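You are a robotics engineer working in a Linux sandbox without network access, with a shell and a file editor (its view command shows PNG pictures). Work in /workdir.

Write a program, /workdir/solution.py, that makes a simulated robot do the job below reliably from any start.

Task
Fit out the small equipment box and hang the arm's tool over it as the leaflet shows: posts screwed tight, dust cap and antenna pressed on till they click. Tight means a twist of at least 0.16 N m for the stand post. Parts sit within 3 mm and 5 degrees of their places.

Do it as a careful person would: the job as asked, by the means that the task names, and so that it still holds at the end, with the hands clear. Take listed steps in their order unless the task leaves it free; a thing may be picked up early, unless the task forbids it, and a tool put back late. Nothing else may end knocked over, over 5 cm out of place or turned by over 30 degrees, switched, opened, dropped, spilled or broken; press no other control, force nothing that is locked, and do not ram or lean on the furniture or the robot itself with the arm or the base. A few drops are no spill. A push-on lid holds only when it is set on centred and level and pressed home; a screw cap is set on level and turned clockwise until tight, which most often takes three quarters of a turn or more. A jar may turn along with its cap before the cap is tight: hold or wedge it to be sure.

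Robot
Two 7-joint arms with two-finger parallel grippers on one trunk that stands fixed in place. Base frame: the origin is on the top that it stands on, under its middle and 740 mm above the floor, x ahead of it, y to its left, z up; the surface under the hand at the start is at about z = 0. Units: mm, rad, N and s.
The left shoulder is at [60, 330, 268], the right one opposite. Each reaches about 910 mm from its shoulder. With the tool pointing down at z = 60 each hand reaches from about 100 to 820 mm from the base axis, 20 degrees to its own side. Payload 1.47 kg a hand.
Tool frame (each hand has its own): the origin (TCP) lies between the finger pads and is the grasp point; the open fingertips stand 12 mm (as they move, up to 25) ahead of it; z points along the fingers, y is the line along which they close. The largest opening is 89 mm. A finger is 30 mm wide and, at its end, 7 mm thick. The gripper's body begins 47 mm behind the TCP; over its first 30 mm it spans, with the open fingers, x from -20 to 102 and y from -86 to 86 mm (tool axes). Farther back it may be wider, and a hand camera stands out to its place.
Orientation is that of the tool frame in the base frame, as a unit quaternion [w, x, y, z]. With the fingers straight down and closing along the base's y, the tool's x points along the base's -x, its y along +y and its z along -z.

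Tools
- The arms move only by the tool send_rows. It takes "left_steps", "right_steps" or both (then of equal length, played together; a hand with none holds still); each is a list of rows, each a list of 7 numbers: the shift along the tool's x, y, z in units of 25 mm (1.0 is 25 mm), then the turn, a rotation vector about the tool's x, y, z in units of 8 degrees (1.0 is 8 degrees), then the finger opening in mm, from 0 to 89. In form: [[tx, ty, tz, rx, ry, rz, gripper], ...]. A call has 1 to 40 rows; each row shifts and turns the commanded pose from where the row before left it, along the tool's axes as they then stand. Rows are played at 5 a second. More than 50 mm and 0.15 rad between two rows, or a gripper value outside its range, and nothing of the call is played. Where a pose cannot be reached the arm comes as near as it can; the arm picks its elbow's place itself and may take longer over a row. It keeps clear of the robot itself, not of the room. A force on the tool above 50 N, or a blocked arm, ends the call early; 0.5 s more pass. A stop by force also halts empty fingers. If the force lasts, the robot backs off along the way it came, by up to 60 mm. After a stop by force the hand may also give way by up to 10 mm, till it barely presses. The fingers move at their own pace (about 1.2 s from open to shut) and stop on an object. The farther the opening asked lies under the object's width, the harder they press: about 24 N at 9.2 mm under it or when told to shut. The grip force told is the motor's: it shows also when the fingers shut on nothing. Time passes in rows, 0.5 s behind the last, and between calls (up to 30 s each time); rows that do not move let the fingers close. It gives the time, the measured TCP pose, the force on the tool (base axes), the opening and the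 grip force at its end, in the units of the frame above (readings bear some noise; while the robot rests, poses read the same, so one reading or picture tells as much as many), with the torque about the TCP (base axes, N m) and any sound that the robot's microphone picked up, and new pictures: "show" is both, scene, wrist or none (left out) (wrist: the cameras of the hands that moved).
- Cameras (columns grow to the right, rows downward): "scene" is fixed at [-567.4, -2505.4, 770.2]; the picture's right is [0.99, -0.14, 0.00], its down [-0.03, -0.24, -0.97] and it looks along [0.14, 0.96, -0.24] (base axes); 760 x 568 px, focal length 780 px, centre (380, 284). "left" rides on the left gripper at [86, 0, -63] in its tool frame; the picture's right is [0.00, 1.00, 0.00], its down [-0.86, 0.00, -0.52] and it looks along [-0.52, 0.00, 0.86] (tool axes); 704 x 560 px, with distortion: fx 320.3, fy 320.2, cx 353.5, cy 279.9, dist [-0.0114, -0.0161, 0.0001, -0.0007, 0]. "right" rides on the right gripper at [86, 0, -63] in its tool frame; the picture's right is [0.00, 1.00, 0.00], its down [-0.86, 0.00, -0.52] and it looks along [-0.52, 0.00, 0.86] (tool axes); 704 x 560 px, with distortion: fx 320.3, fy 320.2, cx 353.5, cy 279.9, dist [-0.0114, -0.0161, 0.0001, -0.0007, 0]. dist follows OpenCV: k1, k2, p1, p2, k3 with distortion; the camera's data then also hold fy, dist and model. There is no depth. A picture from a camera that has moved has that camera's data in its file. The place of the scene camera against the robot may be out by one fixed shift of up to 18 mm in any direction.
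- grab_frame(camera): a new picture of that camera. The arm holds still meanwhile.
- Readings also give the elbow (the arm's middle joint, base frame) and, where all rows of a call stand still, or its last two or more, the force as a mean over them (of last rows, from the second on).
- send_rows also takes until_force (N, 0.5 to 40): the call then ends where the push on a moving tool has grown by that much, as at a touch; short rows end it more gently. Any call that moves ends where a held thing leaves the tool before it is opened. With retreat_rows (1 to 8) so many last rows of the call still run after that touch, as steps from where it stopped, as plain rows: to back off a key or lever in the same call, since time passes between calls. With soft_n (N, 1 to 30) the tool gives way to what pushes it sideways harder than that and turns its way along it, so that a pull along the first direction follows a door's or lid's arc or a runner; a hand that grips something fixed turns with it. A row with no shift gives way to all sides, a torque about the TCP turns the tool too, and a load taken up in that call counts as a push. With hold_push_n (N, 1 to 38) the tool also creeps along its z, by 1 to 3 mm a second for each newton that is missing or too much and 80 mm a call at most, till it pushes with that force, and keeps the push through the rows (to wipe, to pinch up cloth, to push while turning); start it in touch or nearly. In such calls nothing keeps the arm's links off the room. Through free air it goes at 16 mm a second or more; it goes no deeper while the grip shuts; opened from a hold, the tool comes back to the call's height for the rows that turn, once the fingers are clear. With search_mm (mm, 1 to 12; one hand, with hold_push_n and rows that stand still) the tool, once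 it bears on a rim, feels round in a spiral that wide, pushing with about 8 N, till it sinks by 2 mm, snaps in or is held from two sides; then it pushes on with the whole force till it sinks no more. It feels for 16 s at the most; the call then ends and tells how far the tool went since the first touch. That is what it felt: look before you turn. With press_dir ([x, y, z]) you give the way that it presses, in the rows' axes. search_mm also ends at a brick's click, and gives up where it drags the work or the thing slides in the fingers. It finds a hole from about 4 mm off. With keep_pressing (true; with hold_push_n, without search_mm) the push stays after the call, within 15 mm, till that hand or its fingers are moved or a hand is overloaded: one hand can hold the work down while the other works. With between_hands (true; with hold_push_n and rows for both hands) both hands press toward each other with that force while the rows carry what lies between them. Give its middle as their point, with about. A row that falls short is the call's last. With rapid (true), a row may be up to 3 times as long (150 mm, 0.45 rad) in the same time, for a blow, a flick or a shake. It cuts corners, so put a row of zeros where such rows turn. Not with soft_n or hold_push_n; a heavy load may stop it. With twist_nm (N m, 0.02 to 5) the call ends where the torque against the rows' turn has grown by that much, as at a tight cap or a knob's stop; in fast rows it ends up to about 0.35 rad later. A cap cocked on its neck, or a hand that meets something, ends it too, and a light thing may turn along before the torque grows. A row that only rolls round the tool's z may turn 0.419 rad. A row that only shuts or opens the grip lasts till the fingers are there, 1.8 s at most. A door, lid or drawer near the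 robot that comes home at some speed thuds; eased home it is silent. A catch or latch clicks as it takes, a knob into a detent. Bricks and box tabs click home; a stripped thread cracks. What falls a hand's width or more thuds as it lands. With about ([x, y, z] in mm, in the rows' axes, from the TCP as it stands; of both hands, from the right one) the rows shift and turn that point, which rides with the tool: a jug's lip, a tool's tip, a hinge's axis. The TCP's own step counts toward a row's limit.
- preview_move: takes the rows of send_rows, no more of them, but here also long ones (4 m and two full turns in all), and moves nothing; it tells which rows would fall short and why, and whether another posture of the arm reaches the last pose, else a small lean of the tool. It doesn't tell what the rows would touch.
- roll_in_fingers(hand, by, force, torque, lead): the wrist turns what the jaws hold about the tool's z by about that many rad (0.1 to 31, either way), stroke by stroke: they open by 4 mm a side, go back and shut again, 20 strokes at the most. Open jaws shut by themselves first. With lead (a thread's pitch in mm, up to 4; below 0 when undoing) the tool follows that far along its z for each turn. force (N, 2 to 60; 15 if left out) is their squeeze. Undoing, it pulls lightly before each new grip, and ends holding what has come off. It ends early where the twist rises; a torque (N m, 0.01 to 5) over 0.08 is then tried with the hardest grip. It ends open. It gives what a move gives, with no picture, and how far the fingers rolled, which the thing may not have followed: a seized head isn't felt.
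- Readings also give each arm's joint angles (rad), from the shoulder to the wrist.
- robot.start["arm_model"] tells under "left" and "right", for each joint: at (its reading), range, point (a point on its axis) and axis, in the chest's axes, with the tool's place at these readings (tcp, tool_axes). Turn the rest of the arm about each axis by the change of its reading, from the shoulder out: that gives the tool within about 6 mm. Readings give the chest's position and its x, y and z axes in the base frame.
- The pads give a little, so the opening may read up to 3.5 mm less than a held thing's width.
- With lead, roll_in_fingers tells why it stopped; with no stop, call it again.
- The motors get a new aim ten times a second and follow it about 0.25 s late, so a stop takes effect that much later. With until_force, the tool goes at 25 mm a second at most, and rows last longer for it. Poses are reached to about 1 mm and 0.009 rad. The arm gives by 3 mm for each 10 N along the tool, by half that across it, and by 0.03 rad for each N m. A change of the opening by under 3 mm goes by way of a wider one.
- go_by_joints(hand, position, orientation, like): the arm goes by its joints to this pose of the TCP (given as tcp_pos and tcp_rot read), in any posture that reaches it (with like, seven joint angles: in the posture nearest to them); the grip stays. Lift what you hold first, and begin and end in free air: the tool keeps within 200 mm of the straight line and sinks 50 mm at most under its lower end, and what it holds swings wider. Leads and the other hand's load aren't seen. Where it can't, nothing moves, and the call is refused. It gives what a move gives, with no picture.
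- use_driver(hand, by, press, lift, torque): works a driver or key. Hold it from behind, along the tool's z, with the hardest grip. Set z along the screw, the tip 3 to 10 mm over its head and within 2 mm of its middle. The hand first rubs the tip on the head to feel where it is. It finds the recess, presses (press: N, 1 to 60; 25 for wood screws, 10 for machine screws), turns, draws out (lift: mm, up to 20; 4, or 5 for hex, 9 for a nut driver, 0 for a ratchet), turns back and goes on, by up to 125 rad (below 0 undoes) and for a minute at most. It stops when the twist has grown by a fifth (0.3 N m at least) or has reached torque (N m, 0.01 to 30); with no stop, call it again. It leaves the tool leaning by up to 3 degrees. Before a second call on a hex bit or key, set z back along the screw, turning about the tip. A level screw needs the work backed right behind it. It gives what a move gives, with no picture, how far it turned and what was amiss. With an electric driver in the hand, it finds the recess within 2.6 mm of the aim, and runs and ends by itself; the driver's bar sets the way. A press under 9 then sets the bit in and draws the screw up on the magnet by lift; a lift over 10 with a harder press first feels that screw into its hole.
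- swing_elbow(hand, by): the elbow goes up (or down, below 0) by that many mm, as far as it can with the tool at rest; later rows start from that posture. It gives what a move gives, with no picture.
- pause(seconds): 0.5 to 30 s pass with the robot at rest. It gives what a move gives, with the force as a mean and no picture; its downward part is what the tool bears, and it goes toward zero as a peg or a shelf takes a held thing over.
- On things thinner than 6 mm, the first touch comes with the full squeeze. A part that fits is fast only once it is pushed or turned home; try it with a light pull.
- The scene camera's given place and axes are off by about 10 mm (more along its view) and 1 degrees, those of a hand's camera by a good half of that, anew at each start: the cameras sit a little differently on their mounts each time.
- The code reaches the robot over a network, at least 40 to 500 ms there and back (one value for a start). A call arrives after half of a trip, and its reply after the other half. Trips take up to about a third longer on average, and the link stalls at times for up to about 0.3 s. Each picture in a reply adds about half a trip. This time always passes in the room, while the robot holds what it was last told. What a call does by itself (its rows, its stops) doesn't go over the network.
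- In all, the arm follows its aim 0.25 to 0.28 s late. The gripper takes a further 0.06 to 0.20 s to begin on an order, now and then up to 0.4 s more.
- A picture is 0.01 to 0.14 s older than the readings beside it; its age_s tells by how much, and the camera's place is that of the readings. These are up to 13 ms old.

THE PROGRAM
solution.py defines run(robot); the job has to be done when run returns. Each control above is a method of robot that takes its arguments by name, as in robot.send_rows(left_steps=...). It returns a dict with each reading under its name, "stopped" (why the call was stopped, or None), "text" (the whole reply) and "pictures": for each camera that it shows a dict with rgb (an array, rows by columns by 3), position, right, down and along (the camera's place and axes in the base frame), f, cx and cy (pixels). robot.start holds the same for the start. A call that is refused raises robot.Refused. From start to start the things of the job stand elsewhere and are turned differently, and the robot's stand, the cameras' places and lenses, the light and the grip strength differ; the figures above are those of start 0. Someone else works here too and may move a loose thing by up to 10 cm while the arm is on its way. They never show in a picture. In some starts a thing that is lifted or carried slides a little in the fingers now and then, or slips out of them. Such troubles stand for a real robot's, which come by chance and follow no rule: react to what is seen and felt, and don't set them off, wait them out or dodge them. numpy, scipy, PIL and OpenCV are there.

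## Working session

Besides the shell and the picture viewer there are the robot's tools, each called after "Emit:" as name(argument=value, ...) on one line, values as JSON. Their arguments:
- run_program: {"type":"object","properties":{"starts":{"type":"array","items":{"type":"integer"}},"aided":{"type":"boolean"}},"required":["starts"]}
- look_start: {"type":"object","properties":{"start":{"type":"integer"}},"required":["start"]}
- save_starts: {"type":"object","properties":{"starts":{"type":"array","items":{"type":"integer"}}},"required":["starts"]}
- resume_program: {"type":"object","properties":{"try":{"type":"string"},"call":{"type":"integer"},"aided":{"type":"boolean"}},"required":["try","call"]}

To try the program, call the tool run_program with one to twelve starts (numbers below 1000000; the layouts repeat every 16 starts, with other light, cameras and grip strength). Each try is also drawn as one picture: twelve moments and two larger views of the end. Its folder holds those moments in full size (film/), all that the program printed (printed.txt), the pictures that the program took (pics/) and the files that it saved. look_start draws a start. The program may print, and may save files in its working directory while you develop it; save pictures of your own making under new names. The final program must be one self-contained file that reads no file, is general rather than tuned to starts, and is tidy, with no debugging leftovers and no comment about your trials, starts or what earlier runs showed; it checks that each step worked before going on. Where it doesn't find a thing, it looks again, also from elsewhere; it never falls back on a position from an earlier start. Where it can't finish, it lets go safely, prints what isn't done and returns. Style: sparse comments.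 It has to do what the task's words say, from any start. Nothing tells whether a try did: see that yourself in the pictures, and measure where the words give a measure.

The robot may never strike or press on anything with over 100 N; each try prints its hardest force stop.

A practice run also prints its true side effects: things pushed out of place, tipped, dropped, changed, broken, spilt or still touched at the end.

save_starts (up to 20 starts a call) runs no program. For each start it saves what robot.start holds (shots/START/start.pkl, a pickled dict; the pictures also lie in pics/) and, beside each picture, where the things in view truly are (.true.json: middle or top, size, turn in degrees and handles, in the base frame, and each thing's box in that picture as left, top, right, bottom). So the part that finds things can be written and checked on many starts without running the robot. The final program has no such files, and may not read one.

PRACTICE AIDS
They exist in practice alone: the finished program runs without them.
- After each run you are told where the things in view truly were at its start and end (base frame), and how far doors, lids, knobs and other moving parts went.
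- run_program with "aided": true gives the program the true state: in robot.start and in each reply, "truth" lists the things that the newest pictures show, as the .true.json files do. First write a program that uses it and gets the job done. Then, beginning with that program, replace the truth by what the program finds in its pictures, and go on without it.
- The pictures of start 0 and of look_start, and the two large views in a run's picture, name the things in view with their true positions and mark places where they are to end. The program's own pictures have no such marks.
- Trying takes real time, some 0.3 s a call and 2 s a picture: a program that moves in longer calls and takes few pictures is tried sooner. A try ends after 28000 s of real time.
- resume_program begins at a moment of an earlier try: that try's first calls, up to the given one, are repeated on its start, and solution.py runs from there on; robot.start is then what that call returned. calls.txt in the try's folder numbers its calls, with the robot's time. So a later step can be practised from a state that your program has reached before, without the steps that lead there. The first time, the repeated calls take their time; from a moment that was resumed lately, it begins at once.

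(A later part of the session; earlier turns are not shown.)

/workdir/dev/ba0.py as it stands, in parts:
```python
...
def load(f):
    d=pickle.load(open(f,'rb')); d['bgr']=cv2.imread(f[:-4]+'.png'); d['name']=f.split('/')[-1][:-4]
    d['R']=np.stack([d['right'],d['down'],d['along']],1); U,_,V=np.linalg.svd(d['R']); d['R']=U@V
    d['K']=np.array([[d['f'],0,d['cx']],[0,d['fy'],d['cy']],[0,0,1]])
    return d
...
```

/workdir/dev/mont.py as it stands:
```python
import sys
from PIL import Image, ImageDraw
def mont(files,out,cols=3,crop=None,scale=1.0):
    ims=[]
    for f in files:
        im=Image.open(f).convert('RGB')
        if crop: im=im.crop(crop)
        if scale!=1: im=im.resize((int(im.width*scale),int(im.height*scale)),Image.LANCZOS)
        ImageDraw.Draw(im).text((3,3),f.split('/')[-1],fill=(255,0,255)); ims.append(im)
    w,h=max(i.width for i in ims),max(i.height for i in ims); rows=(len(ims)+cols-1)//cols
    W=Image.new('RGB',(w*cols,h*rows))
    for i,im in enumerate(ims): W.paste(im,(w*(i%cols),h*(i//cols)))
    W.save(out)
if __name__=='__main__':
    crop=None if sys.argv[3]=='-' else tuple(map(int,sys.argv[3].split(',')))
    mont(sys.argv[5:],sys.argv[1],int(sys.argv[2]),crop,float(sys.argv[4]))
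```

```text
jgo left [330.  10. 350.] err [ 0.1  0.5 -0.1] [-0.   -0.16  0.08] dq [-0.01 -0.    0.01  0.   -0.   -0.    0.  ] t 44.1 None
jgo left [390. 520. 400.] err [-0.9  0.4  0.4] [0.16 0.04 0.16] dq [ 0.03 -0.   -0.02 -0.   -0.01  0.    0.01] t 46.5 None
jgo right [ 520.  -459.3  381.4] err [ 0.5 -0.   0. ] [0.03 0.15 0.11] dq [ 0.03  0.   -0.03 -0.01  0.    0.01 -0.  ] t 47.9 None
jgo right [ 461.  -343.9  409.7] err [-0.  -0.1 -0.2] [ 0.02 -0.06  0.22] dq [-0.   -0.    0.    0.    0.   -0.   -0.01] t 51.2 None
jgo right [ 360.7 -110.   391.4] err [-0.2  0.1  0.4] [-0.02  0.08  0.11] dq [ 0.02 -0.   -0.02 -0.   -0.01  0.    0.01] t 53.7 None
jgo right [ 260.2 -188.6  394.7] err [-0.6 -0.3  0.5] [ 0.11 -0.32  0.14] dq [-0.01 -0.01  0.01  0.    0.   -0.   -0.01] t 56.0 None
jgo right [191.9 -64.6 381.4] err [0.1 0.2 0. ] [ 0.09 -0.11  0.17] dq [-0.07 -0.    0.06  0.01  0.02 -0.01 -0.03] t 59.8 None
jgo right [ 197.3 -457.2  386.9] err [-0.3  0.3 -0.3] [ 0.06 -0.18 -0.09] dq [ 0.02 -0.   -0.01  0.   -0.01 -0.    0.01] t 64.1 None
jgo right [ 359.4 -219.2  407. ] err [ 0.4 -0.1  0.1] [-0.03 -0.16 -0.2 ] dq [-0.04 -0.    0.03  0.    0.01 -0.   -0.01] t 68.6 None
jgo right [330.  10. 350.] err [ 0.7  0.1 -0.1] [ 0.    0.   -0.16] dq [-0.01  0.    0.01 -0.    0.    0.    0.  ] t 71.3 None
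jgo right [330.  10. 200.] err [ 0.1 -0.4 -0.5] [-0.08  0.08 -0.16] dq [-0.03  0.    0.03 -0.    0.    0.    0.  ] t 72.8 None
jgo right [330.  10. 350.] err [0.9 0.2 0. ] [ 0.08 -0.08 -0.16] dq [-0.06  0.    0.05  0.    0.01 -0.   -0.  ] t 74.5 None
jgo right [330.  10. 350.] err [ 0.5 -0.4 -0.1] [ 0.   -0.16 -0.16] dq [ 0.06 -0.   -0.06  0.   -0.01 -0.    0.01] t 79.7 None
jgo right [330.  10. 200.] err [ 0.  -0.3 -0.1] [-0.16 -0.   -0.08] dq [ 0.04 -0.   -0.04 -0.   -0.    0.    0.01] t 81.1 None
jgo right [330.  10. 350.] err [0.1 0.4 0.3] [ 0.24 -0.24 -0.08] dq [ 0.02 -0.   -0.02  0.   -0.   -0.    0.  ] t 82.9 None
jgo right [ 390. -520.  400.] err [0.1 0.6 0. ] [ 0.16 -0.04  0.1 ] dq [ 0.03 -0.   -0.02  0.   -0.   -0.    0.  ] t 86.1 None

start 29: the program ran to its end; ended at 107 s after 50 calls; force stops 0; side effects: none; picture: runs/011_start29/film.png
truly, at the start (base frame, mm): small round nest middle [554.0, 251.0, 27.0], turned -52.0 degrees; small oblong nest middle [74.0, 80.0, 27.0], turned 97.0 degrees; red lock pin middle [292.0, 211.0, 8.0], turned -90.0 degrees; red lock pin middle [372.0, -139.0, 8.0], turned 37.0 degrees; tool bridge middle [266.0, 310.0, 6.0], turned -144.0 degrees; gripper tool middle [476.0, 445.0, 65.0], turned -134.0 degrees; yellow dust cap middle [531.0, 338.0, 10.0], turned -169.0 degrees; stub antenna middle [177.0, -50.0, 77.0], turned -146.0 degrees; stand post middle [238.0, -69.0, 88.0], turned -146.0 degrees; stand post middle [172.0, -114.0, 88.0], turned -146.0 degrees; tool stand leaflet middle [608.0, -1.0, 133.0], turned -138.0 degrees; small equipment box middle [403.0, 106.0, 50.0], turned -135.0 degrees; transit cradle middle [643.0, 375.0, 53.0], turned -135.0 degrees; peg block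 middle [177.0, -50.0, 19.0], turned -146.0 degrees
truly, at the end (base frame, mm): small round nest middle [554.0, 251.0, 27.0], turned -52.0 degrees; small oblong nest middle [74.0, 80.0, 27.0], turned 97.0 degrees; red lock pin middle [292.0, 211.0, 8.0], turned -90.0 degrees; red lock pin middle [372.0, -139.0, 8.0], turned 37.0 degrees; tool bridge middle [266.0, 310.0, 6.0], turned -144.0 degrees; gripper tool middle [476.0, 445.0, 65.0], turned -134.0 degrees; yellow dust cap middle [531.0, 338.0, 10.0], turned -169.0 degrees; stub antenna middle [177.0, -50.0, 77.0], turned -146.0 degrees; stand post middle [238.0, -69.0, 88.0], turned -146.0 degrees; stand post middle [172.0, -114.0, 88.0], turned -146.0 degrees
q [ 0.01  0.   -0.01  0.   -0.   -0.    0.  ] t 42.6 None
jgo left [381.8 127.2 350. ] err [0.2 0.5 0.7] [-0.12 -0.3   0.18] dq [-0.01 -0.    0.01  0.    0.   -0.   -0.  ] t 45.0 None
jgo left [381.8 127.2 350. ] err [0.2 0.3 0. ] [-0.04  0.11  0.18] dq [ 0.03 -0.   -0.02  0.   -0.01  0.    0.01] t 49.7 None
jgo left [381.8 127.2 200. ] err [0.  0.1 0.3] [-0.04  0.11  0.18] dq [ 0.02  0.   -0.02 -0.   -0.01  0.    0.01] t 51.4 None
jgo left [381.8 127.2 350. ] err [ 0.1 -0.2 -0.3] [-0.21 -0.09  0.18] dq [ 0.02 -0.   -0.02  0.   -0.   -0.    0.01] t 53.8 None
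jgo left [390. 520. 400.] err [-0.2  0.   0.2] [-0.1   0.06  0.1 ] dq [ 0.02  0.   -0.02 -0.   -0.    0.    0.01] t 56.3 None
jgo right [ 520.  -459.3  381.4] err [1.4 0.7 0.2] [-0.21 -0.15  0.38] dq [ 0.04  0.   -0.04 -0.    0.    0.   -0.  ] t 58.0 None
jgo right [ 461.  -343.9  409.7] err [ 0.3  0.1 -0. ] [0.12 0.18 0.11] dq [-0.    0.    0.   -0.01  0.    0.01 -0.  ] t 62.6 None
jgo right [ 360.7 -110.   391.4] err [ 0.2  0.4 -0.4] [-0.13 -0.15  0.09] dq [ 0.03  0.   -0.02 -0.   -0.02  0.    0.01] t 65.7 None
jgo right [ 260.2 -188.6  394.7] err [-0.3 -0.   0.2] [-0.07 -0.14  0.18] dq [-0.01  0.    0.01 -0.    0.    0.   -0.01] t 68.7 None
jgo right [191.9 -64.6 381.4] err [-0.1  0.2 -0.1] [-0.13 -0.15 -0.11] dq [-0.08  0.    0.06  0.    0.02 -0.01 -0.02] t 73.1 None
jgo right [ 197.3 -457.2  386.9] err [ 0.2  0.3 -0.6] [ 0.17 -0.09  0.04] dq [ 0. -0. -0.  0.  0. -0.  0.] t 78.0 None
jgo right [ 359.4 -219.2  407. ] err [0.3 0.4 0.3] [-0.09 -0.07 -0.11] dq [-0.04  0.    0.03 -0.    0.01  0.   -0.01] t 83.1 None
jgo right [381.8 127.2 350. ] err [ 0.4 -0.2  0.4] [0.   0.   0.13] dq [-0.05  0.    0.06 -0.   -0.02  0.    0.01] t 90.9 None
jgo right [381.8 127.2 200. ] err [0.2 0.3 0.7] [-0.11 -0.04  0.03] dq [-0.08  0.    0.09 -0.   -0.03  0.    0.02] t 92.5 None
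jgo right [381.8 127.2 350. ] err [ 0.3  0.2 -0.6] [ 0.15 -0.06  0.03] dq [-0.04 -0.    0.06  0.   -0.02 -0.    0.01] t 94.9 None
jgo right [381.8 127.2 350. ] err [ 0.6 -0.  -0.4] [-0.04  0.11 -0.08] dq [ 0.01  0.   -0.02 -0.    0.01  0.   -0.  ] t 99.6 None
jgo right [381.8 127.2 200. ] err [ 0.6 -0.2  0.2] [-0.19  0.17  0.03] dq [-0.    0.    0.   -0.01 -0.    0.01 -0.  ] t 101.2 None
jgo right [381.8 127.2 350. ] err [ 0.1  0.4 -0.5] [0.11 0.04 0.03] dq [-0.02  0.    0.02 -0.   -0.01 -0.    0.  ] t 103.6 None
jgo right [ 390. -520.  400.] err [ 0.  -0.2  0.1] [ 0.1   0.06 -0.16] dq [ 0.03  0.   -0.02 -0.   -0.01  0.    0.01] t 106.9 None

start 30: the program ran to its end; ended at 76 s after 50 calls; force stops 0; side effects: none; picture: runs/011_start30/film.png
truly, at the start (base frame, mm): small round nest middle [99.0, 213.0, 27.0], turned -161.0 degrees; small oblong nest middle [153.0, -48.0, 27.0], turned -97.0 degrees; red lock pin middle [444.0, -343.0, 8.0], turned 173.0 degrees; red lock pin middle [242.0, -150.0, 8.0], turned -174.0 degrees; tool bridge middle [359.0, 242.0, 6.0], turned 3.0 degrees; gripper tool middle [177.0, 89.0, 65.0], turned 64.0 degrees; yellow dust cap middle [237.0, 389.0, 10.0], turned 84.0 degrees; stub antenna middle [368.0, -243.0, 77.0], turned -98.0 degrees; stand post middle [424.0, -210.0, 88.0], turned -98.0 degrees; stand post middle [412.0, -289.0, 88.0], turned -98.0 degrees; transit cradle middle [340.0, 370.0, 53.0], turned -90.0 degrees; small equipment box middle [360.0, 10.0, 50.0], turned -90.0 degrees; peg block middle [368.0, -243.0, 19.0], turned -98.0 degrees; tool stand leaflet middle [584.0, 84.0, 133.0], turned -92.0 degrees
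truly, at the end (base frame, mm): small round nest middle [99.0, 213.0, 27.0], turned -161.0 degrees; small oblong nest middle [153.0, -48.0, 27.0], turned -97.0 degrees; red lock pin middle [444.0, -343.0, 8.0], turned 173.0 degrees; red lock pin middle [242.0, -150.0, 8.0], turned -174.0 degrees; tool bridge middle [359.0, 242.0, 6.0], turned 3.0 degrees; gripper tool middle [177.0, 89.0, 65.0], turned 64.0 degrees; yellow dust cap middle [237.0, 389.0, 10.0], turned 84.0 degrees; stub antenna middle [368.0, -243.0, 77.0], turned -98.0 degrees; stand post middle [424.0, -210.0, 88.0], turned -98.0 degrees; stand post middle [412.0, -289.0, 88.0], turned -98.0 degrees; transit cradle middle [340.0, 370.0, 53.0], turned -90.0 degrees
[-0.08  0.08  0.16] dq [-0.05  0.    0.04 -0.    0.01  0.   -0.01] t 31.2 None
jgo left [330.  10. 350.] err [-0.3  0.3 -0.6] [-0.08  0.08  0.16] dq [-0.08 -0.    0.07  0.    0.02 -0.   -0.01] t 32.7 None
jgo left [330.  10. 350.] err [-0.5  0.2  0. ] [ 0.08 -0.08  0.08] dq [ 0.02 -0.   -0.02  0.   -0.01 -0.    0.01] t 37.0 None
jgo left [330.  10. 200.] err [-0.2 -0.3  0.7] [ 0.08 -0.08  0.08] dq [ 0.    0.    0.   -0.   -0.    0.    0.01] t 38.3 None
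jgo left [330.  10. 350.] err [-0.1  0.3  0. ] [-0.   -0.16  0.16] dq [-0.01 -0.01  0.02  0.01 -0.   -0.    0.  ] t 39.7 None
jgo left [390. 520. 400.] err [-0.5  0.9 -0.3] [ 0.06  0.1  -0.1 ] dq [ 0.02 -0.   -0.01  0.   -0.01 -0.    0.  ] t 42.0 None
jgo right [ 520.  -459.3  381.4] err [ 0.2  1.2 -0.5] [-0.14  0.19 -0.13] dq [ 0.04 -0.   -0.04  0.    0.   -0.    0.  ] t 43.3 None
jgo right [ 461.  -343.9  409.7] err [-0.5 -0.4  0.1] [ 0.15 -0.05 -0.23] dq [-0.01 -0.    0.01  0.    0.   -0.   -0.  ] t 46.2 None
jgo right [ 360.7 -110.   391.4] err [0.3 0.1 0.2] [-0.09 -0.04 -0.13] dq [ 0.03  0.   -0.02 -0.   -0.01  0.    0.01] t 48.3 None
jgo right [ 260.2 -188.6  394.7] err [-0.1  0.2  0.3] [-0.08 -0.15 -0.08] dq [-0.01  0.    0.01 -0.    0.   -0.   -0.  ] t 50.3 None
jgo right [191.9 -64.6 381.4] err [ 0.1 -0.4  0. ] [ 0.09 -0.11  0.17] dq [-0.08 -0.    0.06  0.    0.02 -0.01 -0.03] t 53.8 None
jgo right [ 197.3 -457.2  386.9] err [-0.4 -0.5 -0.2] [-0.05 -0.05  0.01] dq [ 0.02 -0.   -0.01  0.   -0.01 -0.    0.01] t 57.8 None
jgo right [ 359.4 -219.2  407. ] err [-0.   0.1  0.6] [-0.03 -0.16  0.21] dq [-0.04 -0.    0.03 -0.    0.01  0.   -0.02] t 61.9 None
jgo right [330.  10. 350.] err [-0.9  1.4 -0.2] [-0.41  0.08  0.  ] dq [-0.03  0.01  0.03 -0.01  0.    0.01  0.  ] t 63.5 None
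jgo right [330.  10. 200.] err [ 0.   0.4 -0.2] [0. 0. 0.] dq [-0.05  0.    0.05 -0.    0.01 -0.   -0.  ] t 64.7 None
jgo right [330.  10. 350.] err [-0.3  0.1  0.5] [ 0.16 -0.16 -0.08] dq [-0.08 -0.    0.07  0.    0.01 -0.   -0.01] t 66.2 None
jgo right [330.  10. 350.] err [ 0.2 -0.5 -0.4] [-0.16 -0.   -0.  ] dq [ 0.05  0.   -0.04  0.   -0.01  0.    0.  ] t 70.4 None
jgo right [330.  10. 200.] err [-0.2 -0.1 -0.2] [-0.24  0.08 -0.16] dq [ 0.02  0.   -0.02 -0.   -0.    0.    0.  ] t 71.7 None
jgo right [330.  10. 350.] err [-0.5  0.1  0. ] [ 0.08 -0.08 -0.16] dq [ 0. -0. -0.  0.  0. -0.  0.] t 73.1 None
jgo right [ 390. -520.  400.] err [-0.6 -0.5 -0.3] [ 0.   0.  -0.1] dq [ 0.01 -0.   -0.01  0.   -0.   -0.    0.  ] t 75.5 None

start 31: the program ran to its end; ended at 88 s after 50 calls; force stops 0; side effects: none; picture: runs/011_start31/film.png
truly, at the start (base frame, mm): small round nest middle [439.0, 417.0, 27.0], turned 5.0 degrees; small oblong nest middle [211.0, 43.0, 27.0], turned -123.0 degrees; red lock pin middle [502.0, 101.0, 8.0], turned 1.0 degrees; red lock pin middle [227.0, -74.0, 8.0], turned -122.0 degrees; tool bridge middle [329.0, 283.0, 6.0], turned -8.0 degrees; gripper tool middle [252.0, 467.0, 65.0], turned -87.0 degrees; yellow dust cap middle [130.0, 90.0, 10.0], turned 137.0 degrees; stub antenna middle [249.0, -214.0, 77.0], turned -66.0 degrees; stand post middle [278.0, -157.0, 88.0], turned -66.0 degrees; stand post middle [311.0, -230.0, 88.0], turned -66.0 degrees; transit cradle middle [340.0, 420.0, 53.0], turned -90.0 degrees; small equipment box middle [360.0, 60.0, 50.0], turned -90.0 degrees; tool stand leaflet middle [634.0, 60.0, 133.0], turned -90.0 degrees; peg block middle [249.0, -214.0, 19.0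], turned -66.0 degrees
truly, at the end (base frame, mm): small round nest middle [439.0, 417.0, 27.0], turned 5.0 degrees; small oblong nest middle [211.0, 43.0, 27.0], turned -123.0 degrees; red lock pin middle [502.0, 101.0, 8.0], turned 1.0 degrees; red lock pin middle [227.0, -74.0, 8.0], turned -122.0 degrees; tool bridge middle [329.0, 283.0, 6.0], turned -8.0 degrees; gripper tool middle [252.0, 467.0, 65.0], turned -87.0 degrees; yellow dust cap middle [130.0, 90.0, 10.0], turned 137.0 degrees; stub antenna middle [249.0, -214.0, 77.0], turned -66.0 degrees; stand post middle [278.0, -157.0, 88.0], turned -66.0 degrees; stand post middle [311.0, -230.0, 88.0], turned -66.0 degrees; transit cradle middle [340.0, 420.0, 53.0], turned -90.0 degrees
1] [0.16 0.   0.16] dq [-0.05  0.    0.04 -0.    0.01  0.   -0.01] t 35.9 None
jgo left [330.  60. 350.] err [ 0.2 -0.4 -0.3] [ 0.08 -0.24  0.16] dq [-0.02 -0.    0.02  0.    0.   -0.   -0.  ] t 37.7 None
jgo left [330.  60. 350.] err [ 0.   0.4 -0.2] [-0.08 -0.08 -0.08] dq [ 0.01 -0.   -0.01  0.   -0.   -0.   -0.  ] t 42.1 None
jgo left [330.  60. 200.] err [0.6 0.3 0.2] [-0.08 -0.08  0.  ] dq [-0.01 -0.    0.01 -0.    0.    0.   -0.01] t 43.5 None
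jgo left [330.  60. 350.] err [ 0.   0.4 -0.1] [-0.16 -0.16 -0.08] dq [-0.02 -0.01  0.02  0.01  0.01 -0.01 -0.01] t 45.3 None
jgo left [390. 520. 400.] err [0.1 0.4 0. ] [-0.2   0.11  0.25] dq [ 0.02  0.   -0.02 -0.01 -0.    0.    0.01] t 47.8 None
jgo right [ 520.  -459.3  381.4] err [ 0.3 -0.  -0.3] [ 0.04 -0.06  0.32] dq [ 0.03  0.   -0.03 -0.    0.    0.   -0.01] t 49.2 None
jgo right [ 461.  -343.9  409.7] err [ 0.1 -0.3  0.2] [ 0.03 -0.18  0.11] dq [ 0. -0. -0.  0. -0. -0. -0.] t 52.5 None
jgo right [ 360.7 -110.   391.4] err [-0.3  0.   0.3] [-0.09 -0.17 -0.13] dq [ 0.02 -0.   -0.01  0.   -0.01  0.    0.01] t 54.9 None
jgo right [ 260.2 -188.6  394.7] err [-0.5 -0.  -0.2] [-0.22 -0.08  0.07] dq [-0.01  0.    0.01 -0.    0.    0.   -0.01] t 57.2 None
jgo right [191.9 -64.6 381.4] err [-0.2 -0.1  0. ] [-0.18 -0.03 -0.28] dq [-0.08  0.    0.06  0.    0.02 -0.   -0.02] t 61.2 None
jgo right [ 197.3 -457.2  386.9] err [ 0.5  0.3 -0.5] [-0.04 -0.05 -0.1 ] dq [ 0.02 -0.   -0.01  0.   -0.01 -0.    0.02] t 65.5 None
jgo right [ 359.4 -219.2  407. ] err [-0.2  0.1 -0.2] [-0.09 -0.07  0.05] dq [-0.04 -0.    0.03  0.    0.01  0.   -0.02] t 69.9 None
jgo right [330.  60. 350.] err [ 0.7 -1.3  0.2] [ 0.16 -0.   -0.16] dq [-0.07 -0.    0.07  0.    0.   -0.   -0.  ] t 72.8 None
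jgo right [330.  60. 200.] err [-0.2  0.2  0.8] [ 0.16 -0.   -0.16] dq [-0.09  0.    0.09 -0.   -0.    0.    0.  ] t 75.0 None
jgo right [330.  60. 350.] err [ 0.7 -0.5  0.3] [ 0.16 -0.   -0.16] dq [-0.11 -0.    0.1   0.    0.   -0.   -0.  ] t 76.8 None
jgo right [330.  60. 350.] err [ 0.1  0.  -0.3] [-0.08 -0.08  0.16] dq [-0.14  0.    0.14 -0.   -0.    0.   -0.  ] t 81.2 None
jgo right [330.  60. 200.] err [0.2 0.  0.6] [-0.24 -0.08 -0.  ] dq [-0.16  0.    0.16 -0.   -0.01  0.01  0.01] t 82.6 None
jgo right [330.  60. 350.] err [0.4 0.  0.2] [-0.16 -0.16 -0.  ] dq [-0.17  0.    0.17 -0.    0.   -0.   -0.  ] t 84.4 None
jgo right [ 390. -520.  400.] err [ 0.7  0.6 -0.5] [0.1  0.06 0.16] dq [ 0.02  0.   -0.02 -0.   -0.   -0.    0.  ] t 87.5 None
```

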